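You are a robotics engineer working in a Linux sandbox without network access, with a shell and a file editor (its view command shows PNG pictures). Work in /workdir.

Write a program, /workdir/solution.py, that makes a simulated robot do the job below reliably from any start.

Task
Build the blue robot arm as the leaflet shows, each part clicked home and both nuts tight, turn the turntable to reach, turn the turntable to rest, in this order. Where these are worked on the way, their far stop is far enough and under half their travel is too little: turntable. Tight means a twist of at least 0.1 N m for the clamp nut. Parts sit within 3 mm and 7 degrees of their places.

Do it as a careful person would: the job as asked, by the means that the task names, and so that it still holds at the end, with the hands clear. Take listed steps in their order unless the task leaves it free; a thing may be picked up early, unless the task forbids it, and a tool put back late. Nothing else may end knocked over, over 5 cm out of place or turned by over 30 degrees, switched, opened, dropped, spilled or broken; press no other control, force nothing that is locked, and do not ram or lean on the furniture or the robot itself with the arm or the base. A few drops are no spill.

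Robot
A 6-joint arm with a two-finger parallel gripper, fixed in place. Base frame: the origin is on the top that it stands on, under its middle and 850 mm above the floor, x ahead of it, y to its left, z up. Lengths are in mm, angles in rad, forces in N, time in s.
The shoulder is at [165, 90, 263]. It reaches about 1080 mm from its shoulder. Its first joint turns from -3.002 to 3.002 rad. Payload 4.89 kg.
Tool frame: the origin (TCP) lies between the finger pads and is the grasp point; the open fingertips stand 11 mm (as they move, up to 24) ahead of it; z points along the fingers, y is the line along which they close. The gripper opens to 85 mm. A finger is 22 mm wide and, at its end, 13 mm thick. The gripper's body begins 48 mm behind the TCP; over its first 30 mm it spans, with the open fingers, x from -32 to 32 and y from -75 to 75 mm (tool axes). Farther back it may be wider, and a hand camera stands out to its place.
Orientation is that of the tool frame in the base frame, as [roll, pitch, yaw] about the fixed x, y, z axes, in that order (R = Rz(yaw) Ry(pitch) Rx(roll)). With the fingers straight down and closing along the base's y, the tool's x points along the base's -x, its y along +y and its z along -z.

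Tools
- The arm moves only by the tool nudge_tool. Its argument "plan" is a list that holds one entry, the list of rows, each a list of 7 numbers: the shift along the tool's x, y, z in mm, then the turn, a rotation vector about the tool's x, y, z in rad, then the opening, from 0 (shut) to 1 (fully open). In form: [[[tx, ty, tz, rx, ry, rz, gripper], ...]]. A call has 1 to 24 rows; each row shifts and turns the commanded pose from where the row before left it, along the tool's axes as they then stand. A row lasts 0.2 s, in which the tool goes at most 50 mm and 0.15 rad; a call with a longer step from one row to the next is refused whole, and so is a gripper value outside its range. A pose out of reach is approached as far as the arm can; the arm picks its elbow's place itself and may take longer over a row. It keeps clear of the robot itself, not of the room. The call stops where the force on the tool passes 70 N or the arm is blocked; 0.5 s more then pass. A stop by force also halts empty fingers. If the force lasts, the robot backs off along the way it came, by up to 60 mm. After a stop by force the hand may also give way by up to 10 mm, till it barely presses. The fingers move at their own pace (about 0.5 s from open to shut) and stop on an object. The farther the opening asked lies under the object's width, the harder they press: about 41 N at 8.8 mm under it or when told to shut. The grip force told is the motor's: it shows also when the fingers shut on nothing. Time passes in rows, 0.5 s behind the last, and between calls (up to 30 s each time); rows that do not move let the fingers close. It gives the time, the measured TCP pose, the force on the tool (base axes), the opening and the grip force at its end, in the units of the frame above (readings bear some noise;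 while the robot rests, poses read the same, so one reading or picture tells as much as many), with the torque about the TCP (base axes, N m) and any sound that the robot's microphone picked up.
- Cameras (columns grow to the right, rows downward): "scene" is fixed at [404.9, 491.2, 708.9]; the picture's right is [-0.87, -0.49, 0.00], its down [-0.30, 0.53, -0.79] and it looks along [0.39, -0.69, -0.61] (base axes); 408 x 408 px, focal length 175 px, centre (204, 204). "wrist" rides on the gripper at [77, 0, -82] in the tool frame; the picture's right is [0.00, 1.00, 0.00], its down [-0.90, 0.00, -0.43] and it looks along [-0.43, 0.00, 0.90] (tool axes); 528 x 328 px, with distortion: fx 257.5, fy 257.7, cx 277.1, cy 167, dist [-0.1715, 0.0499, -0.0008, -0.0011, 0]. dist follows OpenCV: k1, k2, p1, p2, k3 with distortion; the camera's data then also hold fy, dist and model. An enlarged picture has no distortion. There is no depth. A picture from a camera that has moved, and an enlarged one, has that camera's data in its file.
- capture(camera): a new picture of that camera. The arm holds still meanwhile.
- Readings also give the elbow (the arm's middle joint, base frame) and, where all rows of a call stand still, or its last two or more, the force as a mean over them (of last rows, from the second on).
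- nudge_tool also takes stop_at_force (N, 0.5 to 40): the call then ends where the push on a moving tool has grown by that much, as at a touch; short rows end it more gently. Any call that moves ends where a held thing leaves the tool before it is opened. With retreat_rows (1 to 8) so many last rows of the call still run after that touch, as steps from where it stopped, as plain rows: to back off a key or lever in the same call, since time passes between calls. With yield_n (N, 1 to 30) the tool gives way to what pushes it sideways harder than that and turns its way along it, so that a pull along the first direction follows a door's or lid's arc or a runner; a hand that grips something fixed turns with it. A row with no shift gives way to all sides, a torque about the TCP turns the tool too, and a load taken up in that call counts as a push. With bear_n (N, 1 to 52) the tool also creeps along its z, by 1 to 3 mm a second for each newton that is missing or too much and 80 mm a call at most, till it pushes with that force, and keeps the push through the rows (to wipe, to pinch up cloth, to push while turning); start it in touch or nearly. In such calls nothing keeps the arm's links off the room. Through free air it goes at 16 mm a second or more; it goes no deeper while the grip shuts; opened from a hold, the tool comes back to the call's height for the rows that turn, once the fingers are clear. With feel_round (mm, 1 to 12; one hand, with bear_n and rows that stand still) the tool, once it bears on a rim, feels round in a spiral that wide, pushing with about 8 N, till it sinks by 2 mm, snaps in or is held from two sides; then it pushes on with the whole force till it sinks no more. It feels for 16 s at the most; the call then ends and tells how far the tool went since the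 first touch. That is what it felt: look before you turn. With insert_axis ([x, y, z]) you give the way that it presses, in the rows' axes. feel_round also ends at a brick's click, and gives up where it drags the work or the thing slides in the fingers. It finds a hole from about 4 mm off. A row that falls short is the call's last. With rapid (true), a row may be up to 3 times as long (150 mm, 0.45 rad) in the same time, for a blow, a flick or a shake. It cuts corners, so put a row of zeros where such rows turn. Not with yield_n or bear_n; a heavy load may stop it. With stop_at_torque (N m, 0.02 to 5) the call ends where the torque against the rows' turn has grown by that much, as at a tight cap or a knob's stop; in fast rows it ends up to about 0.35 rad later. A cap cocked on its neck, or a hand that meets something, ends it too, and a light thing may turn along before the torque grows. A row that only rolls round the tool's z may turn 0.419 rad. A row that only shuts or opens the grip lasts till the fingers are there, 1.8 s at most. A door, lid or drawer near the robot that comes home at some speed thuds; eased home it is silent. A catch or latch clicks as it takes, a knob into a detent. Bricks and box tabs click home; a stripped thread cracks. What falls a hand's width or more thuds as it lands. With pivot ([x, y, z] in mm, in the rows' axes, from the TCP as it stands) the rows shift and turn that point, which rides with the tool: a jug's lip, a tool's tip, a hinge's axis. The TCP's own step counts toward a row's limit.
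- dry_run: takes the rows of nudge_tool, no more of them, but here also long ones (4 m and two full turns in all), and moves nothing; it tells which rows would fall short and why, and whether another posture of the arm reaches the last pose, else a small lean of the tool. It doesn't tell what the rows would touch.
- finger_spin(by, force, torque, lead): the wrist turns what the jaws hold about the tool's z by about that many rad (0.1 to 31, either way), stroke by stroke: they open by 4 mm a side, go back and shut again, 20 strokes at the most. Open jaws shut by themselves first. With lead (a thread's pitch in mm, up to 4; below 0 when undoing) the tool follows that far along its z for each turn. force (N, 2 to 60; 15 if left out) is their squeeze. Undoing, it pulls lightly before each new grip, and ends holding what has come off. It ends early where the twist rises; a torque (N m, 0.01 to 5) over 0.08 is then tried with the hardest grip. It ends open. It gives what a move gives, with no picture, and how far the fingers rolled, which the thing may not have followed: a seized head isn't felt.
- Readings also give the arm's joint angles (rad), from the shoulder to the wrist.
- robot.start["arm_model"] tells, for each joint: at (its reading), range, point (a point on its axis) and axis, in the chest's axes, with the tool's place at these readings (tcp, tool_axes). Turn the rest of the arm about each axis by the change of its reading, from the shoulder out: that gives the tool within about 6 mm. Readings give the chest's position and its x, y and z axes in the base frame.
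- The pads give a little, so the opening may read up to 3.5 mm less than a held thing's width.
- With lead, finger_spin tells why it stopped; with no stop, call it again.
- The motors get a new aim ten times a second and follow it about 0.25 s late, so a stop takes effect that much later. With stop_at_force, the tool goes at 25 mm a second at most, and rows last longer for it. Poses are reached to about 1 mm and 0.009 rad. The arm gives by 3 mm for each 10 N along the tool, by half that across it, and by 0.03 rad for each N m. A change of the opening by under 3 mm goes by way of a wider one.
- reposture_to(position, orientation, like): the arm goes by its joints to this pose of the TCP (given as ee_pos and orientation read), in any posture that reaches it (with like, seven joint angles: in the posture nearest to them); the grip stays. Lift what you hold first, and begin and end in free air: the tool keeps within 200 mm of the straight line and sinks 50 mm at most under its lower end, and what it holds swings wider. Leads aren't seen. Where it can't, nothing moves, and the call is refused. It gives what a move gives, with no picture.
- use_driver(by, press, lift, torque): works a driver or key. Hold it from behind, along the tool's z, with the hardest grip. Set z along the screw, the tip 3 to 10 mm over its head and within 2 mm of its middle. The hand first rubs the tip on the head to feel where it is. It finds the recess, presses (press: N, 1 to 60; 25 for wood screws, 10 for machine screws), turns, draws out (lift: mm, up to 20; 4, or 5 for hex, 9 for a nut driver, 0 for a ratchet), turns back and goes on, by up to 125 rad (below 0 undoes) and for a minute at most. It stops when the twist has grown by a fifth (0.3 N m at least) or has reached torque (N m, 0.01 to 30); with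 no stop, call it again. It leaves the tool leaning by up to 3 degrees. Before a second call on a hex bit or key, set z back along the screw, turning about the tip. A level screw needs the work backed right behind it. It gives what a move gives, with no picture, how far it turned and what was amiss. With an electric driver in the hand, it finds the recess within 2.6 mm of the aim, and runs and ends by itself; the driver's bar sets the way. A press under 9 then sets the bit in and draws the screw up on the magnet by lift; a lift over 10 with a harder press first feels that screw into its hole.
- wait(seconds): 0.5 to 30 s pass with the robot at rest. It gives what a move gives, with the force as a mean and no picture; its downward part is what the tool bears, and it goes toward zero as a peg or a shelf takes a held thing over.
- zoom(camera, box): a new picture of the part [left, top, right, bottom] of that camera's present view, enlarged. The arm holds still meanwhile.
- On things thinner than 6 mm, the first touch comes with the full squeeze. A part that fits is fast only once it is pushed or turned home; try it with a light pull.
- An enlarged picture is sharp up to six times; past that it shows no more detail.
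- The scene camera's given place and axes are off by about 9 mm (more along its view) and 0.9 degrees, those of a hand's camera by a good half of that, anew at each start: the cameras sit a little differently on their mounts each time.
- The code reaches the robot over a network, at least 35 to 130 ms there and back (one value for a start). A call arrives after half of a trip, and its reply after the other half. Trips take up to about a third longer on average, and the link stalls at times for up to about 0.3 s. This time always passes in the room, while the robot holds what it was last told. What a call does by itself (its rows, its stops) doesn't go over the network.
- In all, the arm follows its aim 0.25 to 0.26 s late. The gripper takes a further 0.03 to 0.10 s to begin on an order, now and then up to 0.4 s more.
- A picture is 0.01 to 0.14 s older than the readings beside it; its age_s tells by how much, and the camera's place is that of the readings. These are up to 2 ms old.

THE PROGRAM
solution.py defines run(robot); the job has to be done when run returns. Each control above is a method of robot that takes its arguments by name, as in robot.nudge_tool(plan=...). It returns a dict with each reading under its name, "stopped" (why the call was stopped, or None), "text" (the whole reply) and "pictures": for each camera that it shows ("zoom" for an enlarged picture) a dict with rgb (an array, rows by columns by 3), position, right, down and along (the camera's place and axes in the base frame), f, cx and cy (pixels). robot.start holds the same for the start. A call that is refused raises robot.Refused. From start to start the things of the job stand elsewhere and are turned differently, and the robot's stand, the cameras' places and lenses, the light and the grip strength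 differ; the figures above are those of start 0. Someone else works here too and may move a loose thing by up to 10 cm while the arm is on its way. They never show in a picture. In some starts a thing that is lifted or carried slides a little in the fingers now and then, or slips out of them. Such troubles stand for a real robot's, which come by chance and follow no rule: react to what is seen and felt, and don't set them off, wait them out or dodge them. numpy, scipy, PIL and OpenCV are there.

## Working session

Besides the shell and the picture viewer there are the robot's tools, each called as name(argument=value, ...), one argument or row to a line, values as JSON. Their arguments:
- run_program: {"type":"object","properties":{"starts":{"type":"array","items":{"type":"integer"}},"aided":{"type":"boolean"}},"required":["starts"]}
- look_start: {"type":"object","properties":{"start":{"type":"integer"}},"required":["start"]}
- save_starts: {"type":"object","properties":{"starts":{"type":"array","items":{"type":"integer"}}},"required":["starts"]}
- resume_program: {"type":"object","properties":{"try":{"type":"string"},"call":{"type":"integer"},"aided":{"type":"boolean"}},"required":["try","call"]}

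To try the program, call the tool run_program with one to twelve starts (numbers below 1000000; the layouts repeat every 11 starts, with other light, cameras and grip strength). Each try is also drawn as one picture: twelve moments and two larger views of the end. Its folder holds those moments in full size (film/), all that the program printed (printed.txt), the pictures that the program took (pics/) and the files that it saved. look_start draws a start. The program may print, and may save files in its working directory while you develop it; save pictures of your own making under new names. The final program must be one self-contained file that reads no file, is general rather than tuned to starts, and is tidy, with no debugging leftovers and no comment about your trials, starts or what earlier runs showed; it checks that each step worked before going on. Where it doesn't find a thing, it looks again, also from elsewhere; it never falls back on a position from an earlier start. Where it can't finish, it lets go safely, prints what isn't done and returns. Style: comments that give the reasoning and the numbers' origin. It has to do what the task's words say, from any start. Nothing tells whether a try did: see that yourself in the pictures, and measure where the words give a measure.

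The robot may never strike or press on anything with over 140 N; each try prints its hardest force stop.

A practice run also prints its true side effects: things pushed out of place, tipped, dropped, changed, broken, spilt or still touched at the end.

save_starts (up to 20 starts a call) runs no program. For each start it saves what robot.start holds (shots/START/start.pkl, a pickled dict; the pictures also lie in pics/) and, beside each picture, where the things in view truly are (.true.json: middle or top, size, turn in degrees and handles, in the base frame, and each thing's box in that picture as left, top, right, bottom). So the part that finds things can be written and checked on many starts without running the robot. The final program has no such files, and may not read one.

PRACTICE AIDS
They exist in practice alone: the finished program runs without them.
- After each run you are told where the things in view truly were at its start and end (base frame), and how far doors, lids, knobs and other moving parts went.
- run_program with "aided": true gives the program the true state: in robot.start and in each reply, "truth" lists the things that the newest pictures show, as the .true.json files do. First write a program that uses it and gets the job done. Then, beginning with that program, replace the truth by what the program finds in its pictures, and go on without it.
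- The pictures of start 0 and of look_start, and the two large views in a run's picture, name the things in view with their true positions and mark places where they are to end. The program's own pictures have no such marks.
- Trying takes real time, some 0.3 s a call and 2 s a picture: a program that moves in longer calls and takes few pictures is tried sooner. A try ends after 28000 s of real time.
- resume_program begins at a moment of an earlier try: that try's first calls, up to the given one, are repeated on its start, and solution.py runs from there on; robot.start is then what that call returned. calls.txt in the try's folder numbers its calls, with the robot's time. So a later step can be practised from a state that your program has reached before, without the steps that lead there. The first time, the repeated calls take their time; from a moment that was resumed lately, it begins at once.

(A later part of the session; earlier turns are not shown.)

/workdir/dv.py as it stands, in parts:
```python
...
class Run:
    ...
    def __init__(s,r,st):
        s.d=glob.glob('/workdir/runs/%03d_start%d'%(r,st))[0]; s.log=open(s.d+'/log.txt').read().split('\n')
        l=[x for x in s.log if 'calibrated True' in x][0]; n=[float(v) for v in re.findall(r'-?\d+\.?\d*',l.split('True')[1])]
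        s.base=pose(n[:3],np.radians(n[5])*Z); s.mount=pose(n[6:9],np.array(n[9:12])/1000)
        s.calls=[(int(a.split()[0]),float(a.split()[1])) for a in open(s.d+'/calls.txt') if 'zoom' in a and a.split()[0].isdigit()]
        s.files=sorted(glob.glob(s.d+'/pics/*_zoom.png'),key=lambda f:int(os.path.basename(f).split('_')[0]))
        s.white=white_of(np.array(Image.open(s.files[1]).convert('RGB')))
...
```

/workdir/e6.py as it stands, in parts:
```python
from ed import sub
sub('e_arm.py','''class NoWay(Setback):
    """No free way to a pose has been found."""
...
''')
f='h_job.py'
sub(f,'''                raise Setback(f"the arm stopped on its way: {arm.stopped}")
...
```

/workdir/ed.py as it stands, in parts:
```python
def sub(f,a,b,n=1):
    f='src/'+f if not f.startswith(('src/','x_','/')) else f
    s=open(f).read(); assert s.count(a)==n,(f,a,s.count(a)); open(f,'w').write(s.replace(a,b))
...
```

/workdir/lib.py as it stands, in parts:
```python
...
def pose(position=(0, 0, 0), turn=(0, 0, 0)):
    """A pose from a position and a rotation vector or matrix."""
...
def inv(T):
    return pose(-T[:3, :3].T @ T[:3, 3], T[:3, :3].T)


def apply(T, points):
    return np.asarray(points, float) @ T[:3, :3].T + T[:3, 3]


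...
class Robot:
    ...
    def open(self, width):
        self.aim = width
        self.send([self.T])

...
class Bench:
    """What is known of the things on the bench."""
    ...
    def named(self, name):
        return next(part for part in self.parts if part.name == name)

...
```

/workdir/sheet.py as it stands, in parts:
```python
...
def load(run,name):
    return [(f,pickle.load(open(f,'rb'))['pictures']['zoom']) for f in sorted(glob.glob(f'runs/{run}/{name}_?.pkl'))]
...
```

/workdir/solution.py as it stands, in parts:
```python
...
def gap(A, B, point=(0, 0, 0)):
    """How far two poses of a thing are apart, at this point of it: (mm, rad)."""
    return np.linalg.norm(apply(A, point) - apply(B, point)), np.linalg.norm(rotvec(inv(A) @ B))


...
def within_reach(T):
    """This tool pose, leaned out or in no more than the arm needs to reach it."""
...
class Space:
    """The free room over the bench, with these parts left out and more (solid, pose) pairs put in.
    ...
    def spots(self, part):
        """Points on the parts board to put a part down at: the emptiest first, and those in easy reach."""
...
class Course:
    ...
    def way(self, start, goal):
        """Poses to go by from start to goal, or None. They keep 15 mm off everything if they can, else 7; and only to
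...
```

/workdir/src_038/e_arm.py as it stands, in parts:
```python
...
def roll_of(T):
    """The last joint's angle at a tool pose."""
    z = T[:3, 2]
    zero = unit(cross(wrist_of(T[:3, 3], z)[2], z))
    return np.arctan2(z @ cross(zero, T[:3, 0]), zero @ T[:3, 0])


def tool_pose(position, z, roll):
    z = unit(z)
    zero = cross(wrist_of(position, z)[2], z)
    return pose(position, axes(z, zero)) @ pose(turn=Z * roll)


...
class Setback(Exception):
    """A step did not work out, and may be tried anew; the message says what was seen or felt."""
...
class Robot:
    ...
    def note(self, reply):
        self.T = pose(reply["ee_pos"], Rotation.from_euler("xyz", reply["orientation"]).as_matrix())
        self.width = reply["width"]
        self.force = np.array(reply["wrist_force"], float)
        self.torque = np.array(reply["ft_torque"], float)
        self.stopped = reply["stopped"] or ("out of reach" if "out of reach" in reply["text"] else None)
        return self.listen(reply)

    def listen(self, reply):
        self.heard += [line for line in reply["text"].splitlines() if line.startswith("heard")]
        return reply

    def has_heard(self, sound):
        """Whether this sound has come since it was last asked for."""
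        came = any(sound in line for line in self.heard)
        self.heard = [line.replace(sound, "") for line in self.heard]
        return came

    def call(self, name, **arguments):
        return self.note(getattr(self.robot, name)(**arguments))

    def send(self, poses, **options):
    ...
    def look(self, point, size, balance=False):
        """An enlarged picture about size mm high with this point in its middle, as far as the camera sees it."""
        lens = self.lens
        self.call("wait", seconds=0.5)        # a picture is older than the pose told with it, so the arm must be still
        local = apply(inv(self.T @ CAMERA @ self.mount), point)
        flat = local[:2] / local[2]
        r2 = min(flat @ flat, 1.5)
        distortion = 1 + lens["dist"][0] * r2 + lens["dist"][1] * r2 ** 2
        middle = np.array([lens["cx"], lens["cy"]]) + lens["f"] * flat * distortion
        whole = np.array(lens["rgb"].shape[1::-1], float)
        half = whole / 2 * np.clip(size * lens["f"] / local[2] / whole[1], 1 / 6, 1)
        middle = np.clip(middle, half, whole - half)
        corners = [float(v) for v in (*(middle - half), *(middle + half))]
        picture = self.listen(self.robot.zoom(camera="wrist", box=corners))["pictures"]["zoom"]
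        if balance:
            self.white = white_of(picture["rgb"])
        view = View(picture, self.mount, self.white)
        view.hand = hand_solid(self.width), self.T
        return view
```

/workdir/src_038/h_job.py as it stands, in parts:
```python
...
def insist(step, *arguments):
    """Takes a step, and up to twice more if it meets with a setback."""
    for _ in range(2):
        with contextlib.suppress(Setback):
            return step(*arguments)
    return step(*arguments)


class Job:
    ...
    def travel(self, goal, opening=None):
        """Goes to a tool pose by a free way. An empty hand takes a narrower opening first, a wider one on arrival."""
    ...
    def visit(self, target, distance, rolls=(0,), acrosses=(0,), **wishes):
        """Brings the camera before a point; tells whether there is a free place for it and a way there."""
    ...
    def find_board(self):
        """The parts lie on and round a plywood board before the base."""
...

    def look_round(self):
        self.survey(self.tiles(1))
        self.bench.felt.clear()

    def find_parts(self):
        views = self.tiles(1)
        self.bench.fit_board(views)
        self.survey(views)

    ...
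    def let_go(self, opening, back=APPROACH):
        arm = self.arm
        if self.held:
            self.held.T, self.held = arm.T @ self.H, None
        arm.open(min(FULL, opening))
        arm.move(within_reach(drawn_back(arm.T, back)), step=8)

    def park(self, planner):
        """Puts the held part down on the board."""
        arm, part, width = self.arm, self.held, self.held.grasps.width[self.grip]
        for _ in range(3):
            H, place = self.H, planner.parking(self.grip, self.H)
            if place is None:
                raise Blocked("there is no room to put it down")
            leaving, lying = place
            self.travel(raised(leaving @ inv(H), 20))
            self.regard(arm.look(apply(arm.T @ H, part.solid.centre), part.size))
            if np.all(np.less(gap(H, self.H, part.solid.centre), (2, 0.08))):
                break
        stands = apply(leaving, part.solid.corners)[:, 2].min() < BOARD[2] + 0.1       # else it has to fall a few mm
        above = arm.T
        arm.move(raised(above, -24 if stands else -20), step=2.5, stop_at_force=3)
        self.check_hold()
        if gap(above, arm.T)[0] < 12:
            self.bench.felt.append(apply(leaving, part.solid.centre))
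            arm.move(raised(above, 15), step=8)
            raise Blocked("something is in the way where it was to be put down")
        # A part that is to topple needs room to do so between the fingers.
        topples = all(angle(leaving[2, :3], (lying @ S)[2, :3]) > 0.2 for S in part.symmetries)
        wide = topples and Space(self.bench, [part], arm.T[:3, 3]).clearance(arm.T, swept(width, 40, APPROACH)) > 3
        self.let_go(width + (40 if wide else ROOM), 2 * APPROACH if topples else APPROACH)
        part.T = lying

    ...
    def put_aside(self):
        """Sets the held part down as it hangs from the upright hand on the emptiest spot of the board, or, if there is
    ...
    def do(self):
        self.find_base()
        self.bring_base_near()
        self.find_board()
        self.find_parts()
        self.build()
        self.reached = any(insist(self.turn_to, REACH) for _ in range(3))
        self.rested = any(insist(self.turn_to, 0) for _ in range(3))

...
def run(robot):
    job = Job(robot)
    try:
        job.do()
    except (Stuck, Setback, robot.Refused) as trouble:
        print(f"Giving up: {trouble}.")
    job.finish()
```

run_program(
  starts=[91,93,94,95,96,97,98,99,100,101,102,103],
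)

```text
start 91: the program ran to its end; ended at 1390 s after 720 calls; force stops 0; side effects: none; picture: runs/038_start91/film.png
truly, at the start (base frame, mm): robot arm base middle [771.0, -481.0, 31.0], turned -45.0 degrees; clamp bar middle [552.0, -410.0, 11.0], turned 29.0 degrees; control board middle [595.0, -583.0, 18.0], turned 61.0 degrees; battery pack middle [567.0, -658.0, 19.0], turned 131.0 degrees; shoulder servo middle [476.0, -607.0, 25.0], turned 137.0 degrees; clamp nut middle [533.0, -507.0, 15.0], turned 121.0 degrees; clamp nut middle [285.0, -224.0, 7.0], turned -34.0 degrees; upper arm middle [352.0, -327.0, 25.0], turned -2.0 degrees; elbow servo middle [490.0, -346.0, 24.0], turned 173.0 degrees; servo clip middle [494.0, -472.0, 21.0], turned 35.0 degrees; forearm middle [372.0, -434.0, 28.0], turned 62.0 degrees; claw plate middle [835.0, -706.0, 11.0], turned 170.0 degrees; claw servo middle [614.0, -436.0, 15.0], turned -63.0 degrees; claw finger middle [735.0, -653.0, 6.0], turned -55.0 degrees; claw finger middle [664.0, -537.0, 14.0], turned 177.0 degrees; turntable middle [762.0, -467.0, 68.0], turned to 0.0 degrees (shut 0.0, open 120.0)
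truly, at the end (base frame, mm): robot arm base middle [771.0, -479.0, 31.0], turned -45.0 degrees; clamp bar middle [771.0, -457.0, 93.0], turned -45.0 degrees; control board middle [814.0, -554.0, 26.0], turned -45.0 degrees; battery pack middle [851.0, -515.0, 21.0], turned -45.0 degrees; shoulder servo middle [761.0, -467.0, 88.0], turned -45.0 degrees; clamp nut middle [747.0, -433.0, 104.0], turned 118.0 degrees; clamp nut middle [795.0, -481.0, 104.0], turned -50.0 degrees; upper arm middle [740.0, -459.0, 145.0], turned -46.0 degrees; elbow servo middle [735.0, -461.0, 209.0], turned -45.0 degrees; servo clip middle [745.0, -451.0, 199.0], turned 134.0 degrees; forearm middle [682.0, -432.0, 228.0], turned -46.0 degrees; claw plate middle [628.0, -377.0, 242.0], turned -46.0 degrees; claw servo middle [628.0, -377.0, 251.0], turned -46.0 degrees; claw finger middle [604.0, -327.0, 242.0], turned -46.0 degrees; claw finger middle [580.0, -351.0, 242.0], turned -45.0 degrees; turntable middle [762.0, -466.0, 68.0], turned to 0.0 degrees (shut 0.0, open 120.0)
truly, parts that move: turntable turns from 0 (shut) to 120 (open) degrees: 0 at the start, 0 to 120 on the way, 0 at the end
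The arm is built, and was turned to REACH and to REST.

start 93: the program ran to its end; ended at 1394 s after 753 calls; force stops 0; side effects: none; picture: runs/038_start93/film.png
truly, at the start (base frame, mm): robot arm base middle [885.0, 205.0, 31.0], turned 0.0 degrees; clamp bar middle [1030.0, 37.0, 4.0], turned 98.0 degrees; control board middle [896.0, 52.0, 18.0], turned 88.0 degrees; battery pack middle [927.0, -17.0, 19.0], turned 38.0 degrees; shoulder servo middle [574.0, 106.0, 25.0], turned 32.0 degrees; clamp nut middle [859.0, -95.0, 7.0], turned -144.0 degrees; clamp nut middle [482.0, 123.0, 7.0], turned 177.0 degrees; upper arm middle [670.0, 117.0, 23.0], turned -54.0 degrees; elbow servo middle [700.0, -16.0, 26.0], turned -65.0 degrees; servo clip middle [447.0, 41.0, 13.0], turned -170.0 degrees; forearm middle [697.0, -97.0, 20.0], turned 175.0 degrees; claw plate middle [793.0, 76.0, 19.0], turned 163.0 degrees; claw finger middle [525.0, -13.0, 14.0], turned -70.0 degrees; claw finger middle [805.0, -52.0, 14.0], turned 0.0 degrees; turntable middle [869.0, 208.0, 68.0], turned to 0.0 degrees (shut 0.0, open 120.0)
truly, at the end (base frame, mm): robot arm base middle [885.0, 205.0, 31.0], turned 0.0 degrees; clamp bar middle [869.0, 221.0, 93.0], turned 180.0 degrees; control board middle [968.0, 183.0, 26.0], turned 0.0 degrees; battery pack middle [967.0, 237.0, 21.0], turned -1.0 degrees; shoulder servo middle [869.0, 207.0, 88.0], turned 0.0 degrees; clamp nut middle [835.0, 221.0, 104.0], turned -65.0 degrees; clamp nut middle [903.0, 221.0, 104.0], turned 172.0 degrees; upper arm middle [849.0, 198.0, 145.0], turned -1.0 degrees; elbow servo middle [846.0, 193.0, 209.0], turned 0.0 degrees; servo clip middle [847.0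, 207.0, 199.0], turned -1.0 degrees; forearm middle [788.0, 176.0, 228.0], turned 0.0 degrees; claw plate middle [711.0, 176.0, 242.0], turned -1.0 degrees; claw servo middle [711.0, 176.0, 251.0], turned 0.0 degrees; claw finger middle [659.0, 194.0, 242.0], turned -1.0 degrees; claw finger middle [659.0, 160.0, 242.0], turned 0.0 degrees; turntable middle [869.0, 208.0, 68.0], turned to 0.0 degrees (shut 0.0, open 120.0)
truly, parts that move: turntable turns from 0 (shut) to 120 (open) degrees: 0 at the start, 0 to 120 on the way, 0 at the end; motors drawer slides from 0 (shut) to 118 (open) mm: 0 at the start, 0 to 0 on the way, 0 at the end
control board: it no longer lies where it did
clamp bar: the fingers shut to 0 mm on it, not to 16
The arm is built, and was turned to REACH and to REST.

start 94: the program ran to its end; ended at 1380 s after 704 calls; force stops 0; side effects: none; picture: runs/038_start94/film.png
truly, at the start (base frame, mm): robot arm base middle [959.0, 208.0, 31.0], turned -2.0 degrees; clamp bar middle [486.0, 129.0, 4.0], turned -40.0 degrees; control board middle [908.0, 88.0, 18.0], turned -145.0 degrees; battery pack middle [899.0, -88.0, 18.0], turned -49.0 degrees; shoulder servo middle [594.0, 83.0, 27.0], turned -51.0 degrees; clamp nut middle [516.0, 24.0, 15.0], turned 14.0 degrees; upper arm middle [714.0, -48.0, 27.0], turned -24.0 degrees; elbow servo middle [437.0, 13.0, 18.0], turned 30.0 degrees; servo clip middle [410.0, -50.0, 13.0], turned 177.0 degrees; forearm middle [628.0, -50.0, 28.0], turned 176.0 degrees; claw plate middle [812.0, 52.0, 19.0], turned 90.0 degrees; claw servo middle [694.0, -102.0, 15.0], turned 50.0 degrees; claw finger middle [922.0, -21.0, 14.0], turned 7.0 degrees; claw finger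 middle [805.0, -52.0, 14.0], turned 0.0 degrees; turntable middle [943.0, 212.0, 68.0], turned to 0.0 degrees (shut 0.0, open 120.0); fifth-lowest-row far-left drawer middle [441.0, 619.0, 262.0], slid to 0.0 (shut 0.0, open 118.0)
truly, at the end (base frame, mm): robot arm base middle [916.0, 199.0, 31.0], turned -2.0 degrees; clamp bar middle [900.0, 215.0, 93.0], turned -2.0 degrees; control board middle [998.0, 175.0, 26.0], turned -2.0 degrees; battery pack middle [999.0, 229.0, 22.0], turned -1.0 degrees; shoulder servo middle [900.0, 201.0, 88.0], turned -2.0 degrees; clamp nut middle [934.0, 215.0, 104.0], turned -53.0 degrees; clamp nut middle [866.0, 217.0, 104.0], turned 168.0 degrees; upper arm middle [879.0, 194.0, 145.0], turned -2.0 degrees; elbow servo middle [877.0, 188.0, 209.0], turned -2.0 degrees; servo clip middle [878.0, 203.0, 199.0], turned -2.0 degrees; forearm middle [818.0, 173.0, 228.0], turned -2.0 degrees; claw plate middle [741.0, 176.0, 242.0], turned -2.0 degrees; claw servo middle [741.0, 176.0, 251.0], turned -3.0 degrees; claw finger middle [690.0, 195.0, 242.0], turned -3.0 degrees; claw finger middle [689.0, 161.0, 242.0], turned -2.0 degrees; turntable middle [900.0, 203.0, 68.0], turned to 0.0 degrees (shut 0.0, open 120.0)
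truly, parts that move: turntable turns from 0 (shut) to 120 (open) degrees: 0 at the start, 0 to 120 on the way, 0 at the end; fifth-lowest-row far-left drawer slides from 0 (shut) to 118 (open) mm: 0 at the start, 0 to 0 on the way, 0 at the end; relays drawer slides from 0 (shut) to 118 (open) mm: 0 at the start, 0 to 0 on the way, 0 at the end
The arm is built, and was turned to REACH and to REST.

start 95: the program ran to its end; ended at 1342 s after 698 calls; force stops 0; side effects: none; picture: runs/038_start95/film.png
truly, at the start (base frame, mm): robot arm base middle [867.0, 200.0, 31.0], turned -3.0 degrees; clamp bar middle [858.0, 41.0, 9.0], turned -179.0 degrees; control board middle [965.0, 53.0, 10.0], turned 121.0 degrees; battery pack middle [619.0, -89.0, 18.0], turned 79.0 degrees; shoulder servo middle [519.0, 128.0, 19.0], turned 85.0 degrees; clamp nut middle [798.0, 4.0, 15.0], turned 179.0 degrees; upper arm middle [421.0, 69.0, 27.0], turned 110.0 degrees; elbow servo middle [358.0, -35.0, 18.0], turned -103.0 degrees; servo clip middle [555.0, -46.0, 21.0], turned 121.0 degrees; forearm middle [719.0, -85.0, 28.0], turned -164.0 degrees; claw plate middle [712.0, 56.0, 19.0], turned 3.0 degrees; claw servo middle [459.0, -100.0, 15.0], turned -61.0 degrees; claw finger middle [722.0, 0.0, 14.0], turned 179.0 degrees; claw finger middle [604.0, 105.0, 10.0], turned -167.0 degrees; turntable middle [851.0, 204.0, 68.0], turned to 0.0 degrees (shut 0.0, open 120.0); plywood parts board middle [610.0, 5.0, 12.0], turned 0.0 degrees
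truly, at the end (base frame, mm): robot arm base middle [866.0, 200.0, 31.0], turned -3.0 degrees; clamp bar middle [851.0, 216.0, 93.0], turned 177.0 degrees; control board middle [948.0, 173.0, 26.0], turned -4.0 degrees; battery pack middle [950.0, 227.0, 21.0], turned -4.0 degrees; shoulder servo middle [851.0, 203.0, 88.0], turned -3.0 degrees; clamp nut middle [885.0, 215.0, 104.0], turned -7.0 degrees; clamp nut middle [817.0, 219.0, 104.0], turned 166.0 degrees; upper arm middle [830.0, 195.0, 145.0], turned -4.0 degrees; elbow servo middle [828.0, 190.0, 209.0], turned -3.0 degrees; servo clip middle [829.0, 204.0, 199.0], turned 176.0 degrees; forearm middle [769.0, 176.0, 228.0], turned -3.0 degrees; claw plate middle [692.0, 180.0, 242.0], turned -4.0 degrees; claw servo middle [692.0, 180.0, 251.0], turned -3.0 degrees; claw finger middle [641.0, 201.0, 242.0], turned -4.0 degrees; claw finger middle [639.0, 167.0, 242.0], turned -3.0 degrees; turntable middle [851.0, 204.0, 68.0], turned to 0.0 degrees (shut 0.0, open 120.0)
truly, parts that move: turntable turns from 0 (shut) to 120 (open) degrees: 0 at the start, 0 to 120 on the way, 0 at the end; motors drawer slides from 0 (shut) to 118 (open) mm: 0 at the start, 0 to 0 on the way, 0 at the end; fifth-lowest-row far-right drawer slides from 0 (shut) to 118 (open) mm: 4 at the start, 4 to 4 on the way, 4 at the end; sweep button slides from 0 (shut) to 3 (open) mm: -0 at the start, -0 to -0 on the way, -0 at the end; fourth-lowest-row far-right drawer slides from 0 (shut) to 118 (open) mm: 0 at the start, 0 to 0 on the way, 0 at the end
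The arm is built, and was turned to REACH and to REST.

start 96: the program ran to its end; ended at 1482 s after 789 calls; force stops 0; side effects: none; picture: runs/038_start96/film.png
truly, at the start (base frame, mm): robot arm base middle [885.0, 205.0, 31.0], turned 0.0 degrees; clamp bar middle [562.0, -51.0, 12.0], turned -64.0 degrees; control board middle [877.0, 53.0, 18.0], turned 63.0 degrees; battery pack middle [962.0, 33.0, 15.0], turned 16.0 degrees; shoulder servo middle [575.0, 131.0, 19.0], turned 166.0 degrees; clamp nut middle [726.0, 52.0, 15.0], turned 46.0 degrees; clamp nut middle [995.0, 100.0, 7.0], turned -125.0 degrees; upper arm middle [685.0, 97.0, 27.0], turned -71.0 degrees; elbow servo middle [460.0, 131.0, 18.0], turned 163.0 degrees; servo clip middle [876.0, -69.0, 17.0], turned -112.0 degrees; forearm middle [429.0, -34.0, 20.0], turned -138.0 degrees; claw plate middle [1075.0, 20.0, 11.0], turned 25.0 degrees; claw servo middle [796.0, 93.0, 23.0], turned 43.0 degrees; claw finger middle [713.0, -58.0, 14.0], turned 0.0 degrees; claw finger middle [822.0, -67.0, 14.0], turned -114.0 degrees; turntable middle [869.0, 208.0, 68.0], turned to 0.0 degrees (shut 0.0, open 120.0)
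truly, at the end (base frame, mm): robot arm base middle [884.0, 206.0, 31.0], turned 0.0 degrees; clamp bar middle [868.0, 222.0, 93.0], turned 0.0 degrees; control board middle [967.0, 184.0, 26.0], turned 0.0 degrees; battery pack middle [966.0, 238.0, 22.0], turned 0.0 degrees; shoulder servo middle [868.0, 207.0, 88.0], turned 0.0 degrees; clamp nut middle [834.0, 222.0, 104.0], turned 20.0 degrees; clamp nut middle [902.0, 222.0, 104.0], turned 133.0 degrees; upper arm middle [848.0, 199.0, 145.0], turned 0.0 degrees; elbow servo middle [846.0, 193.0, 209.0], turned 0.0 degrees; servo clip middle [846.0, 208.0, 199.0], turned 0.0 degrees; forearm middle [788.0, 176.0, 228.0], turned -1.0 degrees; claw plate middle [711.0, 177.0, 242.0], turned -1.0 degrees; claw servo middle [711.0, 177.0, 251.0], turned -1.0 degrees; claw finger middle [659.0, 195.0, 242.0], turned -1.0 degrees; claw finger middle [659.0, 161.0, 242.0], turned -1.0 degrees; turntable middle [868.0, 209.0, 68.0], turned to 0.0 degrees (shut 0.0, open 120.0)
truly, parts that move: turntable turns from 0 (shut) to 120 (open) degrees: 0 at the start, 0 to 120 on the way, 0 at the end
green claw finger: it slipped out of the fingers
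The arm is built, and was turned to REACH and to REST.

start 97: the program ran to its end; ended at 1536 s after 762 calls; force stops 0; side effects: none; picture: runs/038_start97/film.png
truly, at the start (base frame, mm): robot arm base middle [885.0, 205.0, 31.0], turned 0.0 degrees; clamp bar middle [703.0, 108.0, 10.0], turned 70.0 degrees; control board middle [1037.0, 71.0, 10.0], turned 175.0 degrees; battery pack middle [889.0, -93.0, 17.0], turned 43.0 degrees; shoulder servo middle [500.0, -73.0, 27.0], turned 164.0 degrees; clamp nut middle [463.0, 123.0, 7.0], turned 25.0 degrees; clamp nut middle [411.0, -20.0, 7.0], turned 136.0 degrees; upper arm middle [444.0, 58.0, 23.0], turned -119.0 degrees; elbow servo middle [601.0, -9.0, 26.0], turned -5.0 degrees; servo clip middle [758.0, -104.0, 13.0], turned -172.0 degrees; forearm middle [596.0, -109.0, 10.0], turned 152.0 degrees; claw plate middle [863.0, 44.0, 19.0], turned 88.0 degrees; claw finger middle [756.0, -3.0, 14.0], turned 4.0 degrees; claw finger middle [994.0, -52.0, 6.0], turned 140.0 degrees; turntable middle [869.0, 208.0, 68.0], turned to 0.0 degrees (shut 0.0, open 120.0); relay middle [441.0, 580.0, 303.0], turned 0.0 degrees
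truly, at the end (base frame, mm): robot arm base middle [884.0, 205.0, 31.0], turned 0.0 degrees; clamp bar middle [869.0, 221.0, 93.0], turned 0.0 degrees; control board middle [968.0, 183.0, 26.0], turned 0.0 degrees; battery pack middle [966.0, 238.0, 22.0], turned 0.0 degrees; shoulder servo middle [868.0, 207.0, 88.0], turned 0.0 degrees; clamp nut middle [902.0, 221.0, 104.0], turned -10.0 degrees; clamp nut middle [834.0, 221.0, 104.0], turned 132.0 degrees; upper arm middle [848.0, 198.0, 145.0], turned 0.0 degrees; elbow servo middle [846.0, 193.0, 209.0], turned 0.0 degrees; servo clip middle [846.0, 207.0, 199.0], turned 0.0 degrees; forearm middle [788.0, 175.0, 228.0], turned 0.0 degrees; claw plate middle [711.0, 175.0, 242.0], turned 0.0 degrees; claw servo middle [711.0, 175.0, 251.0], turned 0.0 degrees; claw finger middle [659.0, 192.0, 242.0], turned 0.0 degrees; claw finger middle [659.0, 158.0, 242.0], turned 0.0 degrees; turntable middle [868.0, 208.0, 68.0], turned to 0.0 degrees (shut 0.0, open 120.0)
truly, parts that move: turntable turns from 0 (shut) to 120 (open) degrees: 0 at the start, 0 to 120 on the way, 0 at the end; sweep button slides from 0 (shut) to 3 (open) mm: -0 at the start, -0 to -0 on the way, -0 at the end; fifth-lowest-row far-right drawer slides from 0 (shut) to 118 (open) mm: 4 at the start, 4 to 4 on the way, 4 at the end; motors drawer slides from 0 (shut) to 118 (open) mm: 0 at the start, 0 to 0 on the way, 0 at the end
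battery pack: it slipped out of the fingers
The arm is built, and was turned to REACH and to REST.

start 98: the program ran to its end; ended at 1498 s after 812 calls; force stops 0; side effects: none; picture: runs/038_start98/film.png
truly, at the start (base frame, mm): robot arm base middle [885.0, 205.0, 31.0], turned 0.0 degrees; clamp bar middle [415.0, 101.0, 4.0], turned 61.0 degrees; control board middle [896.0, 52.0, 18.0], turned 88.0 degrees; battery pack middle [909.0, -60.0, 19.0], turned -65.0 degrees; shoulder servo middle [515.0, 112.0, 23.0], turned 102.0 degrees; clamp nut middle [618.0, 29.0, 15.0], turned 132.0 degrees; clamp nut middle [466.0, -59.0, 8.0], turned -84.0 degrees; upper arm middle [521.0, -11.0, 27.0], turned -45.0 degrees; elbow servo middle [419.0, -20.0, 18.0], turned -21.0 degrees; servo clip middle [723.0, 127.0, 13.0], turned 21.0 degrees; forearm middle [726.0, -52.0, 28.0], turned 55.0 degrees; claw plate middle [820.0, -14.0, 19.0], turned -100.0 degrees; claw servo middle [645.0, 125.0, 15.0], turned 156.0 degrees; claw finger middle [805.0, 105.0, 10.0], turned 177.0 degrees; claw finger middle [1073.0, 118.0, 6.0], turned 45.0 degrees; turntable middle [869.0, 208.0, 68.0], turned to 0.0 degrees (shut 0.0, open 120.0)
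truly, at the end (base frame, mm): robot arm base middle [884.0, 205.0, 31.0], turned 0.0 degrees; clamp bar middle [869.0, 221.0, 93.0], turned -1.0 degrees; control board middle [967.0, 183.0, 26.0], turned 0.0 degrees; battery pack middle [966.0, 237.0, 21.0], turned 0.0 degrees; shoulder servo middle [868.0, 207.0, 88.0], turned 0.0 degrees; clamp nut middle [834.0, 221.0, 104.0], turned 124.0 degrees; clamp nut middle [902.0, 221.0, 104.0], turned 113.0 degrees; upper arm middle [848.0, 199.0, 145.0], turned -1.0 degrees; elbow servo middle [846.0, 193.0, 209.0], turned 0.0 degrees; servo clip middle [846.0, 208.0, 199.0], turned 0.0 degrees; forearm middle [788.0, 176.0, 228.0], turned -1.0 degrees; claw plate middle [711.0, 177.0, 242.0], turned -1.0 degrees; claw servo middle [711.0, 177.0, 251.0], turned -1.0 degrees; claw finger middle [659.0, 195.0, 242.0], turned -1.0 degrees; claw finger middle [659.0, 160.0, 242.0], turned -1.0 degrees; turntable middle [868.0, 208.0, 68.0], turned to 0.0 degrees (shut 0.0, open 120.0)
truly, parts that move: turntable turns from 0 (shut) to 120 (open) degrees: 0 at the start, 0 to 120 on the way, 0 at the end
servo clip: it slipped out of the fingers
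The arm is built, and was turned to REACH and to REST.

start 99: the program ran to its end; ended at 1299 s after 706 calls; force stops 0; side effects: none; picture: runs/038_start99/film.png
truly, at the start (base frame, mm): robot arm base middle [885.0, 205.0, 31.0], turned 0.0 degrees; clamp bar middle [700.0, 71.0, 12.0], turned -3.0 degrees; control board middle [996.0, 20.0, 10.0], turned -62.0 degrees; battery pack middle [919.0, -79.0, 19.0], turned 81.0 degrees; shoulder servo middle [604.0, 106.0, 24.0], turned -144.0 degrees; clamp nut middle [541.0, 5.0, 15.0], turned 59.0 degrees; upper arm middle [486.0, 73.0, 25.0], turned 153.0 degrees; elbow servo middle [601.0, -9.0, 26.0], turned -5.0 degrees; servo clip middle [467.0, -48.0, 17.0], turned 9.0 degrees; forearm middle [661.0, -100.0, 20.0], turned 179.0 degrees; claw plate middle [812.0, 56.0, 19.0], turned 3.0 degrees; claw finger middle [809.0, -78.0, 14.0], turned 131.0 degrees; claw finger middle [744.0, -17.0, 14.0], turned -4.0 degrees; turntable middle [869.0, 208.0, 68.0], turned to 0.0 degrees (shut 0.0, open 120.0); relays drawer middle [441.0, 619.0, 307.0], slid to 0.0 (shut 0.0, open 118.0); fifth-lowest-row far-left drawer middle [441.0, 619.0, 262.0], slid to 0.0 (shut 0.0, open 118.0)
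truly, at the end (base frame, mm): robot arm base middle [884.0, 205.0, 31.0], turned 0.0 degrees; clamp bar middle [868.0, 221.0, 93.0], turned 0.0 degrees; control board middle [967.0, 183.0, 26.0], turned 0.0 degrees; battery pack middle [966.0, 237.0, 22.0], turned 0.0 degrees; shoulder servo middle [868.0, 207.0, 88.0], turned -1.0 degrees; clamp nut middle [902.0, 221.0, 104.0], turned -159.0 degrees; clamp nut middle [834.0, 221.0, 104.0], turned 41.0 degrees; upper arm middle [848.0, 199.0, 145.0], turned -1.0 degrees; elbow servo middle [846.0, 193.0, 209.0], turned -1.0 degrees; servo clip middle [846.0, 208.0, 199.0], turned 178.0 degrees; forearm middle [788.0, 176.0, 228.0], turned -1.0 degrees; claw plate middle [711.0, 178.0, 242.0], turned -2.0 degrees; claw servo middle [711.0, 178.0, 251.0], turned -1.0 degrees; claw finger middle [659.0, 197.0, 242.0], turned -2.0 degrees; claw finger middle [658.0, 162.0, 242.0], turned -1.0 degrees; turntable middle [868.0, 208.0, 68.0], turned to 0.0 degrees (shut 0.0, open 120.0)
truly, parts that move: turntable turns from 0 (shut) to 120 (open) degrees: 0 at the start, 0 to 120 on the way, 0 at the end; relays drawer slides from 0 (shut) to 118 (open) mm: 0 at the start, 0 to 0 on the way, 0 at the end; fifth-lowest-row far-left drawer slides from 0 (shut) to 118 (open) mm: 0 at the start, 0 to 0 on the way, 0 at the end; boards drawer slides from 0 (shut) to 118 (open) mm: 0 at the start, 0 to 0 on the way, 0 at the end; proto drawer slides from 0 (shut) to 118 (open) mm: 0 at the start, 0 to 0 on the way, 0 at the end; fifth-lowest-row far-right drawer slides from 0 (shut) to 118 (open) mm: 4 at the start, 4 to 4 on the way, 4 at the end; sweep button slides from 0 (shut) to 3 (open) mm: -0 at the start, -0 to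 -0 on the way, -0 at the end; servo tester switch turns from -12 (shut) to 12 (open) degrees: -12 at the start, -12 to -12 on the way, -12 at the end
elbow servo: it slipped out of the fingers
The arm is built, and was turned to REACH and to REST.

start 100: the program ran to its end; ended at 1375 s after 723 calls; force stops 0; side effects: none; picture: runs/038_start100/film.png
truly, at the start (base frame, mm): robot arm base middle [771.0, -481.0, 31.0], turned -45.0 degrees; clamp bar middle [785.0, -751.0, 4.0], turned -66.0 degrees; control board middle [737.0, -609.0, 10.0], turned 165.0 degrees; battery pack middle [565.0, -559.0, 19.0], turned 1.0 degrees; shoulder servo middle [486.0, -330.0, 24.0], turned -15.0 degrees; upper arm middle [317.0, -308.0, 19.0], turned -70.0 degrees; elbow servo middle [363.0, -204.0, 18.0], turned 167.0 degrees; servo clip middle [268.0, -263.0, 13.0], turned -83.0 degrees; forearm middle [380.0, -513.0, 26.0], turned 157.0 degrees; claw plate middle [563.0, -437.0, 19.0], turned 170.0 degrees; claw finger middle [359.0, -365.0, 14.0], turned 122.0 degrees; claw finger middle [605.0, -666.0, 14.0], turned -110.0 degrees; turntable middle [762.0, -467.0, 68.0], turned to 0.0 degrees (shut 0.0, open 120.0); terminals drawer middle [792.0, 83.0, 307.0], slid to 0.0 (shut 0.0, open 118.0); boards drawer middle [770.0, 104.0, 350.0], slid to 0.0 (shut 0.0, open 118.0); fifth-lowest-row second-from-left drawer middle [792.0, 83.0, 262.0], slid to 0.0 (shut 0.0, open 118.0)
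truly, at the end (base frame, mm): robot arm base middle [771.0, -480.0, 31.0], turned -45.0 degrees; clamp bar middle [770.0, -458.0, 93.0], turned -45.0 degrees; control board middle [814.0, -554.0, 26.0], turned -45.0 degrees; battery pack middle [851.0, -515.0, 21.0], turned -45.0 degrees; shoulder servo middle [760.0, -467.0, 88.0], turned -45.0 degrees; clamp nut middle [746.0, -433.0, 104.0], turned -180.0 degrees; clamp nut middle [795.0, -481.0, 104.0], turned 155.0 degrees; upper arm middle [740.0, -459.0, 145.0], turned -45.0 degrees; elbow servo middle [735.0, -462.0, 209.0], turned -45.0 degrees; servo clip middle [745.0, -451.0, 199.0], turned -45.0 degrees; forearm middle [682.0, -432.0, 228.0], turned -46.0 degrees; claw plate middle [628.0, -377.0, 242.0], turned -46.0 degrees; claw servo middle [628.0, -377.0, 251.0], turned -46.0 degrees; claw finger middle [604.0, -328.0, 242.0], turned -46.0 degrees; claw finger middle [579.0, -352.0, 242.0], turned -46.0 degrees; turntable middle [762.0, -466.0, 68.0], turned to 0.0 degrees (shut 0.0, open 120.0)
truly, parts that move: turntable turns from 0 (shut) to 120 (open) degrees: 0 at the start, 0 to 120 on the way, 0 at the end; terminals drawer slides from 0 (shut) to 118 (open) mm: 0 at the start, 0 to 0 on the way, 0 at the end; boards drawer slides from 0 (shut) to 118 (open) mm: 0 at the start, 0 to 0 on the way, 0 at the end; fifth-lowest-row second-from-left drawer slides from 0 (shut) to 118 (open) mm: 0 at the start, 0 to 0 on the way, 0 at the end; relays drawer slides from 0 (shut) to 118 (open) mm: 0 at the start, 0 to 0 on the way, 0 at the end; proto drawer slides from 0 (shut) to 118 (open) mm: 0 at the start, 0 to 0 on the way, 0 at the end; motors drawer slides from 0 (shut) to 118 (open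) mm: 0 at the start, 0 to 0 on the way, 0 at the end; third-lowest-row far-right drawer slides from 0 (shut) to 118 (open) mm: 0 at the start, 0 to 0 on the way, 0 at the end
shoulder servo: it no longer lies where it did
The arm is built, and was turned to REACH and to REST.

start 101: the program ran to its end; ended at 1278 s after 684 calls; force stops 0; side effects: none; picture: runs/038_start101/film.png
truly, at the start (base frame, mm): robot arm base middle [885.0, 205.0, 31.0], turned 0.0 degrees; clamp bar middle [447.0, -101.0, 4.0], turned -5.0 degrees; control board middle [914.0, 78.0, 18.0], turned -80.0 degrees; battery pack middle [861.0, -67.0, 19.0], turned 19.0 degrees; shoulder servo middle [426.0, 126.0, 19.0], turned 71.0 degrees; clamp nut middle [934.0, -23.0, 15.0], turned 81.0 degrees; clamp nut middle [592.0, -109.0, 7.0], turned -123.0 degrees; upper arm middle [521.0, 110.0, 23.0], turned 91.0 degrees; elbow servo middle [584.0, 62.0, 26.0], turned -168.0 degrees; servo clip middle [666.0, 127.0, 13.0], turned -2.0 degrees; forearm middle [505.0, -35.0, 28.0], turned -30.0 degrees; claw plate middle [830.0, 70.0, 19.0], turned 148.0 degrees; claw servo middle [683.0, 40.0, 23.0], turned 179.0 degrees; claw finger middle [696.0, -15.0, 14.0], turned 24.0 degrees; claw finger middle [735.0, 118.0, 11.0], turned 83.0 degrees; turntable middle [869.0, 208.0, 68.0], turned to 0.0 degrees (shut 0.0, open 120.0)
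truly, at the end (base frame, mm): robot arm base middle [885.0, 206.0, 31.0], turned 0.0 degrees; clamp bar middle [869.0, 222.0, 93.0], turned 0.0 degrees; control board middle [968.0, 184.0, 26.0], turned 0.0 degrees; battery pack middle [966.0, 238.0, 21.0], turned 0.0 degrees; shoulder servo middle [869.0, 207.0, 88.0], turned 0.0 degrees; clamp nut middle [835.0, 222.0, 104.0], turned 130.0 degrees; clamp nut middle [903.0, 222.0, 104.0], turned -75.0 degrees; upper arm middle [849.0, 199.0, 145.0], turned 0.0 degrees; elbow servo middle [846.0, 193.0, 209.0], turned 0.0 degrees; servo clip middle [846.0, 208.0, 199.0], turned 0.0 degrees; forearm middle [788.0, 176.0, 228.0], turned -1.0 degrees; claw plate middle [711.0, 178.0, 242.0], turned -1.0 degrees; claw servo middle [711.0, 178.0, 251.0], turned -1.0 degrees; claw finger middle [660.0, 196.0, 242.0], turned -1.0 degrees; claw finger middle [659.0, 162.0, 242.0], turned -2.0 degrees; turntable middle [869.0, 209.0, 68.0], turned to 0.0 degrees (shut 0.0, open 120.0)
truly, parts that move: turntable turns from 0 (shut) to 120 (open) degrees: 0 at the start, 0 to 120 on the way, 0 at the end
servo clip: it no longer lies where it did
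The arm is built, and was turned to REACH and to REST.

start 102: the program ran to its end; ended at 1659 s after 873 calls; force stops 0; side effects: none; picture: runs/038_start102/film.png
truly, at the start (base frame, mm): robot arm base middle [771.0, -481.0, 31.0], turned -45.0 degrees; clamp bar middle [552.0, -410.0, 11.0], turned 29.0 degrees; control board middle [595.0, -583.0, 18.0], turned 61.0 degrees; battery pack middle [567.0, -658.0, 19.0], turned 131.0 degrees; shoulder servo middle [476.0, -607.0, 25.0], turned 137.0 degrees; clamp nut middle [533.0, -507.0, 15.0], turned 121.0 degrees; clamp nut middle [285.0, -224.0, 7.0], turned -34.0 degrees; upper arm middle [352.0, -327.0, 25.0], turned -2.0 degrees; elbow servo middle [490.0, -346.0, 24.0], turned 173.0 degrees; servo clip middle [494.0, -472.0, 21.0], turned 35.0 degrees; forearm middle [372.0, -434.0, 28.0], turned 62.0 degrees; claw plate middle [835.0, -706.0, 11.0], turned 170.0 degrees; claw servo middle [614.0, -436.0, 15.0], turned -63.0 degrees; claw finger middle [735.0, -653.0, 6.0], turned -55.0 degrees; claw finger middle [664.0, -537.0, 14.0], turned 177.0 degrees; turntable middle [762.0, -467.0, 68.0], turned to 0.0 degrees (shut 0.0, open 120.0)
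truly, at the end (base frame, mm): robot arm base middle [771.0, -480.0, 31.0], turned -45.0 degrees; clamp bar middle [770.0, -458.0, 93.0], turned -45.0 degrees; control board middle [814.0, -554.0, 26.0], turned -45.0 degrees; battery pack middle [851.0, -515.0, 22.0], turned -46.0 degrees; shoulder servo middle [761.0, -467.0, 88.0], turned -45.0 degrees; clamp nut middle [747.0, -433.0, 104.0], turned 110.0 degrees; clamp nut middle [795.0, -481.0, 104.0], turned -32.0 degrees; upper arm middle [740.0, -459.0, 145.0], turned -45.0 degrees; elbow servo middle [735.0, -462.0, 209.0], turned -45.0 degrees; servo clip middle [745.0, -452.0, 199.0], turned 135.0 degrees; forearm middle [682.0, -433.0, 228.0], turned -46.0 degrees; claw plate middle [628.0, -377.0, 242.0], turned -46.0 degrees; claw servo middle [628.0, -377.0, 251.0], turned -46.0 degrees; claw finger middle [604.0, -328.0, 242.0], turned -46.0 degrees; claw finger middle [580.0, -352.0, 242.0], turned -45.0 degrees; turntable middle [762.0, -466.0, 68.0], turned to 0.0 degrees (shut 0.0, open 120.0)
truly, parts that move: turntable turns from 0 (shut) to 120 (open) degrees: 0 at the start, 0 to 120 on the way, 0 at the end
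clamp bar: it no longer lies where it did
servo clip: it slipped out of the fingers
blue claw finger: as it is held now, the fingers would be in the way
The arm is built, and was turned to REACH and to REST.

start 103: the program ran to its end; ended at 1407 s after 740 calls; force stops 0; side effects: none; picture: runs/038_start103/film.png
truly, at the start (base frame, mm): robot arm base middle [885.0, 205.0, 31.0], turned 0.0 degrees; clamp bar middle [719.0, 1.0, 12.0], turned -143.0 degrees; control board middle [674.0, 128.0, 10.0], turned 13.0 degrees; battery pack middle [1052.0, -49.0, 11.0], turned -68.0 degrees; shoulder servo middle [811.0, -84.0, 27.0], turned -88.0 degrees; clamp nut middle [474.0, 12.0, 7.0], turned 162.0 degrees; clamp nut middle [748.0, -110.0, 7.0], turned -57.0 degrees; upper arm middle [459.0, 78.0, 23.0], turned 79.0 degrees; elbow servo middle [418.0, 21.0, 18.0], turned -163.0 degrees; servo clip middle [568.0, -16.0, 21.0], turned -152.0 degrees; forearm middle [632.0, -118.0, 7.0], turned -165.0 degrees; claw plate middle [1022.0, 65.0, 11.0], turned -161.0 degrees; claw servo middle [803.0, 9.0, 23.0], turned 121.0 degrees; claw finger middle [974.0, -27.0, 6.0], turned -7.0 degrees; claw finger middle [848.0, 71.0, 14.0], turned 73.0 degrees; turntable middle [869.0, 208.0, 68.0], turned to 0.0 degrees (shut 0.0, open 120.0)
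truly, at the end (base frame, mm): robot arm base middle [885.0, 206.0, 31.0], turned 0.0 degrees; clamp bar middle [869.0, 221.0, 93.0], turned 180.0 degrees; control board middle [968.0, 184.0, 26.0], turned 0.0 degrees; battery pack middle [967.0, 238.0, 21.0], turned 0.0 degrees; shoulder servo middle [868.0, 207.0, 88.0], turned -1.0 degrees; clamp nut middle [835.0, 222.0, 104.0], turned 54.0 degrees; clamp nut middle [903.0, 222.0, 104.0], turned -16.0 degrees; upper arm middle [848.0, 199.0, 145.0], turned -1.0 degrees; elbow servo middle [846.0, 193.0, 209.0], turned -1.0 degrees; servo clip middle [846.0, 208.0, 199.0], turned -1.0 degrees; forearm middle [788.0, 176.0, 228.0], turned 0.0 degrees; claw plate middle [711.0, 175.0, 242.0], turned 0.0 degrees; claw servo middle [711.0, 175.0, 251.0], turned 0.0 degrees; claw finger middle [659.0, 192.0, 242.0], turned 0.0 degrees; claw finger middle [659.0, 158.0, 242.0], turned 0.0 degrees; turntable middle [869.0, 209.0, 68.0], turned to 0.0 degrees (shut 0.0, open 120.0)
truly, parts that move: turntable turns from 0 (shut) to 120 (open) degrees: 0 at the start, 0 to 120 on the way, 0 at the end
shoulder servo: it no longer lies where it did
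The arm is built, and was turned to REACH and to REST.
```

```bash
cd /workdir; grep -B6 -A9 "shut to" runs/038_start93/log.txt | cut -c1-200; echo; grep -B8 -A12 "as it is held" runs/038_start102/log.txt | cut -c1-200; for d in runs/038_start*; do echo $d snaps $(grep -c "heard.*snap" $d/log.txt) home $(grep -c "home True" $d/log.txt) fast $(grep -c FAST $d/log.txt) twist $(grep "nudge_" $d/log.txt | grep -c "torque") pops $(grep -c "pop" $d/log.txt) thud $(grep -c thud $d/log.txt) crack $(grep -c crack $d/log.txt); done
```

```text
 274      nudge_ {'stop_at_force': 4} h=0.1 F [ 0.6  0.1 -2.5] w38.1 ['heard: snap', 'stopped in row 8: force']
 274   home True [ 0.3 -0.2  0.1][-0.  -0.2  0. ]
 278   sits shoulder servo True 0.53 0.54 [ 0.2 -0.5 -0.2][-0.3 -0.4  0. ] ['o18']
 278 == clamp bar  rt 710 cpu 124
 292   examine 0.73 [1029.9   36.8    0.1][-0.5 -0.1 98.5] moved 0.2 0.02 ['o19', 'o20']
 292   take w15.9+37 tip[-9.  0.  8.] dir[-0.5  0.  -0.9] lean 30 roll 0.6 cost 6.1 seat twist 0.70
 319   SETBACK the fingers shut to 0 mm on it, not to 16
 349   search 9 {'clamp bar': 0.72}
 349 == clamp bar  rt 788 cpu 141
 364   examine 0.63 [1021.6   26.9    0.1][  0.5   0.  112. ] moved 0.5 0.01 ['o21', 'o22']
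 364   take w15.9+12 tip[-20.   0.  10.] dir[ 0.7  0.  -0.7] lean 45 roll -2.0 cost 17.2 PARK 
 379   holds w16.1 35N [-0.6  0.   0.5][0. 0. 0.]
 379   parking [610.7   5.1   8.1][ 0.  0. 60.] [610.7   5.1   8.1][ 0.  0. 60.]
 395   regard 0.31 0.76 drift 0.3 [-0.2  0.5 -0.1][-0.7 -0.1  0.4] 
 398      nudge_ {'stop_at_force': 3} h=-81.0 F [-0.3 -0.3  0.6] w16.1 ['stopped in row 10: force']
 400 == clamp bar  rt 833 cpu 146

1430   home True [-0.7  0.5 -0.7][ 0.1 -0.2  0.1]
1433   sits green claw finger True 0.50 0.51 [-0.2  0.3  0.1][ 0.2 -0.3 -0.1] ['o75']
1433 == blue claw finger  rt 1879 cpu 205
1446   examine 0.61 [ 572.9 -554.2    8.1][ -0.3   0.  -30.7] moved 0.3 0.01 ['o76', 'o77']
1446   take w9.2+12 tip[-19.   8.   4.] dir[ 0. -0. -1.] lean 0 roll -0.0 cost 3.6 seat 
1461   holds w9.6 25N [-0.  0. -0.][-0.   0.1  0. ]
1472   regard 0.13 0.44 drift 0.4 [-0.4  0.3 -3.8][ 0.4  3.6 -0.3] SLIP
1472   track 0.37 [-0.   0.6  0. ][ 0.  0. -0.] angle -0.6 ['o78']
1472   SETBACK as it is held now, the fingers would be in the way
1472   parking [ 511.6 -500.4   11. ][  0.   0. -30.] [ 511.6 -500.4    8. ][  0.   0. -30.]
1483   regard 0.41 0.45 drift 0.5 [-0.1 -0.2 -0. ][ 0.3 -0.1 -0.3] 
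1486      nudge_ {'stop_at_force': 3} h=-222.2 F [0.2 0.3 1.8] w9.2 ['stopped in row 8: force']
1488 == blue claw finger  rt 1941 cpu 214
1497   examine 0.63 [ 514.8 -502.9    8. ][  0.1  -0.  -28.5] moved 4.1 0.03 ['o79', 'o80']
1497   take w9.2+12 tip[-19.   8.   4.] dir[ 0. -0. -1.] lean 0 roll -0.1 cost 5.1 seat 
1511   holds w9.6 25N [ 0.7  0.  -0.1][-0. -0.  0.]
1520   regard 0.26 0.45 drift 0.2 [-0.6  0.4 -0.4][ 0.4  0.8 -0.3] 
1520   track 0.40 [0.1 0.3 0. ][0. 0. 0.] angle -0.6 ['o81']
1528      nudge_ {'stop_at_force': 4} h=12.5 F [ 0.3 -0.1  0.4] w9.2 ['stopped in row 7: force']
1531      nudge_ {'bear_n': 6} h=0.9 F [-0.5 -0.1  1.3] w9.2 ['the tool went since the first touch: [-1.0, 0.7, -1.3]', 'heard: snap', 'stopped in row 3: it sank and bears again, or is held from two s
1531   home True [-1.8  0.1  0.9][-0.3  0.3 -0.1]
runs/038_start100 snaps 11 home 12 fast 0 twist 2 pops 0 thud 0 crack 0
runs/038_start101 snaps 11 home 12 fast 0 twist 2 pops 0 thud 0 crack 0
runs/038_start102 snaps 11 home 12 fast 0 twist 2 pops 0 thud 1 crack 0
runs/038_start103 snaps 11 home 12 fast 0 twist 2 pops 0 thud 0 crack 0
runs/038_start91 snaps 11 home 12 fast 0 twist 2 pops 0 thud 0 crack 0
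runs/038_start93 snaps 11 home 12 fast 0 twist 2 pops 0 thud 0 crack 0
runs/038_start94 snaps 11 home 12 fast 0 twist 2 pops 0 thud 0 crack 0
runs/038_start95 snaps 11 home 12 fast 0 twist 2 pops 0 thud 0 crack 0
runs/038_start96 snaps 11 home 12 fast 0 twist 2 pops 0 thud 0 crack 0
runs/038_start97 snaps 11 home 12 fast 0 twist 2 pops 0 thud 0 crack 0
runs/038_start98 snaps 11 home 12 fast 0 twist 2 pops 0 thud 1 crack 0
runs/038_start99 snaps 11 home 12 fast 0 twist 2 pops 0 thud 0 crack 0
```

```bash
cd /workdir && cat > t58.py <<'EOF'
exec(open('dv.py').read())
boards={}
for f in sorted(glob.glob('runs/03*_start*/state*.pkl')):
    d=pickle.load(open(f,'rb')); s=int(f.split('start')[1].split('/')[0])
    if d['board'] is not None: boards[s%11]=d['board']
b=Bench(); ys=[]
for f in sorted(glob.glob('runs/03[568]_start*/log.txt')):
    s=int(f.split('start')[1].split('/')[0]); cur=None
    for l in open(f):
        if '==' in l: cur=l.split('==')[1].split('  ')[0].replace('ASIDE','').split(' rt')[0].strip()
        if ' parking [' in l and s%11 in boards:
            n=[float(v) for v in re.findall(r'-?\d+\.?\d*',l.split('parking')[1])]
            T=pose(n[6:9],Rotation.from_euler('xyz',n[9:12],degrees=True).as_matrix()); p=b.named(cur)
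            ys.append((apply(inv(boards[s%11])@T,p.solid.centre)[1],apply(inv(boards[s%11])@T,p.solid.corners)[:,1].min()))
ys=np.array(ys); print(len(ys),sorted(boards)); print(np.percentile(ys,[0,10,25,50,75,100],axis=0))
EOF
python3 t58.py; cat t54.py | head -40
```

```text
78 [0, 1, 2, 3, 4, 5, 6, 7, 8, 9, 10]
[[-20.33 -75.5 ]
 [-19.43 -56.9 ]
 [ -0.05 -36.85]
 [  0.35 -24.85]
 [ 20.07   1.34]
 [ 40.58  34.13]]
import sys,time,pickle,glob
for src in ('src_034','src'):
    g={}; exec(''.join(open(f).read() for f in sorted(glob.glob(src+'/*.py'))),g)
    d=pickle.load(open('runs/034_start24/state0230.pkl','rb')); b=g['Bench'](); b.base,b.turntable,b.board=d['base'],d['turntable'],d['board']
    for p,(T,s) in zip(b.parts,d['parts']): p.T,p.seated=T,s
    g['Space'](b); t=time.time()
    for _ in range(10): g['Space'](b)
    t1=time.time()-t; t=time.time(); out=[]
    for p in b.loose(): s=g['Planner'](b,p).first_step(); out.append(s and round(float(s.cost),2))
    print(src,round(t1/10,3),round(time.time()-t,1),out)
```

```bash
cd /workdir && cat > e7.py <<'EOF'
from ed import sub,cut
f='e_arm.py'
sub(f,'''        return self.listen(reply)

    def listen(self, reply):
        self.heard += [line for line in reply["text"].splitlines() if line.startswith("heard")]
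        return reply
''','''        return reply

    def ask(self, name, **arguments):
        """Makes one of the robot's calls, and keeps the sounds that its reply tells of."""
        try:
            reply = getattr(self.robot, name)(**arguments)
        except self.robot.Refused as refusal:
            raise Setback(f"a call was refused ({refusal})") from refusal
        self.heard += [line for line in reply["text"].splitlines() if line.startswith("heard")]
        return reply
''')
sub(f,'''        return self.note(getattr(self.robot, name)(**arguments))
''','''        return self.note(self.ask(name, **arguments))
''')
sub(f,'''self.listen(self.robot.zoom(camera="wrist", box=corners))["pictures"]["zoom"]''','''self.ask("zoom", camera="wrist", box=corners)["pictures"]["zoom"]''')
f='h_job.py'
sub(f,'''    def look_round(self):
''','''    def look_round(self):
        """Looks over all the loose parts again, to find any that has been moved into the way."""
''')
sub(f,'''        if gap(above, arm.T)[0] < 12:
''','''        if gap(above, arm.T)[0] < 12:         # the board is 20 mm down, and no unseen slide makes up 8 of them
''')
sub(f,'''        with contextlib.suppress(Setback):
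            self.travel(within_reach(tool_pose(Space(self.bench, [part]).spots(part)[0] + 150 * Z, -Z, roll_of(arm.T))))
''','''        with contextlib.suppress(Setback, Stuck):
            self.travel(within_reach(tool_pose(Space(self.bench, [part]).spots(part)[0] + 150 * Z, -Z, roll_of(arm.T))))
''')
sub(f,'''        self.find_board()
        self.find_parts()
''','''        insist(self.find_board)
        insist(self.find_parts)
''')
sub(f,'''        if self.held:
            self.put_aside()
        if self.bench.base is not None:
            with contextlib.suppress(Setback):
                self.visit(apply(self.bench.base, (-220, -220, 0)), 420)
''','''        with contextlib.suppress(Setback, Stuck):
            if self.held:
                self.put_aside()
            if self.bench.base is not None:
                self.visit(apply(self.bench.base, (-220, -220, 0)), 420)
''')
sub(f,'''    except (Stuck, Setback, robot.Refused) as trouble:
''','''    except (Stuck, Setback) as trouble:
''')
EOF
python3 e7.py && ./mk.sh && python3 -c "import solution" && awk 'length>120' solution.py; grep -n "listen" solution.py; python3 -m pyflakes solution.py 2>&1 | head; grep -n -i "trial\|start [0-9]\|earlier\|debug\|TODO\|open(\"\|pickle" solution.py; wc solution.py; cp -r src src_039
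```

```text
python3.13: No module named pyflakes
  2542  17262 134657 solution.py
```

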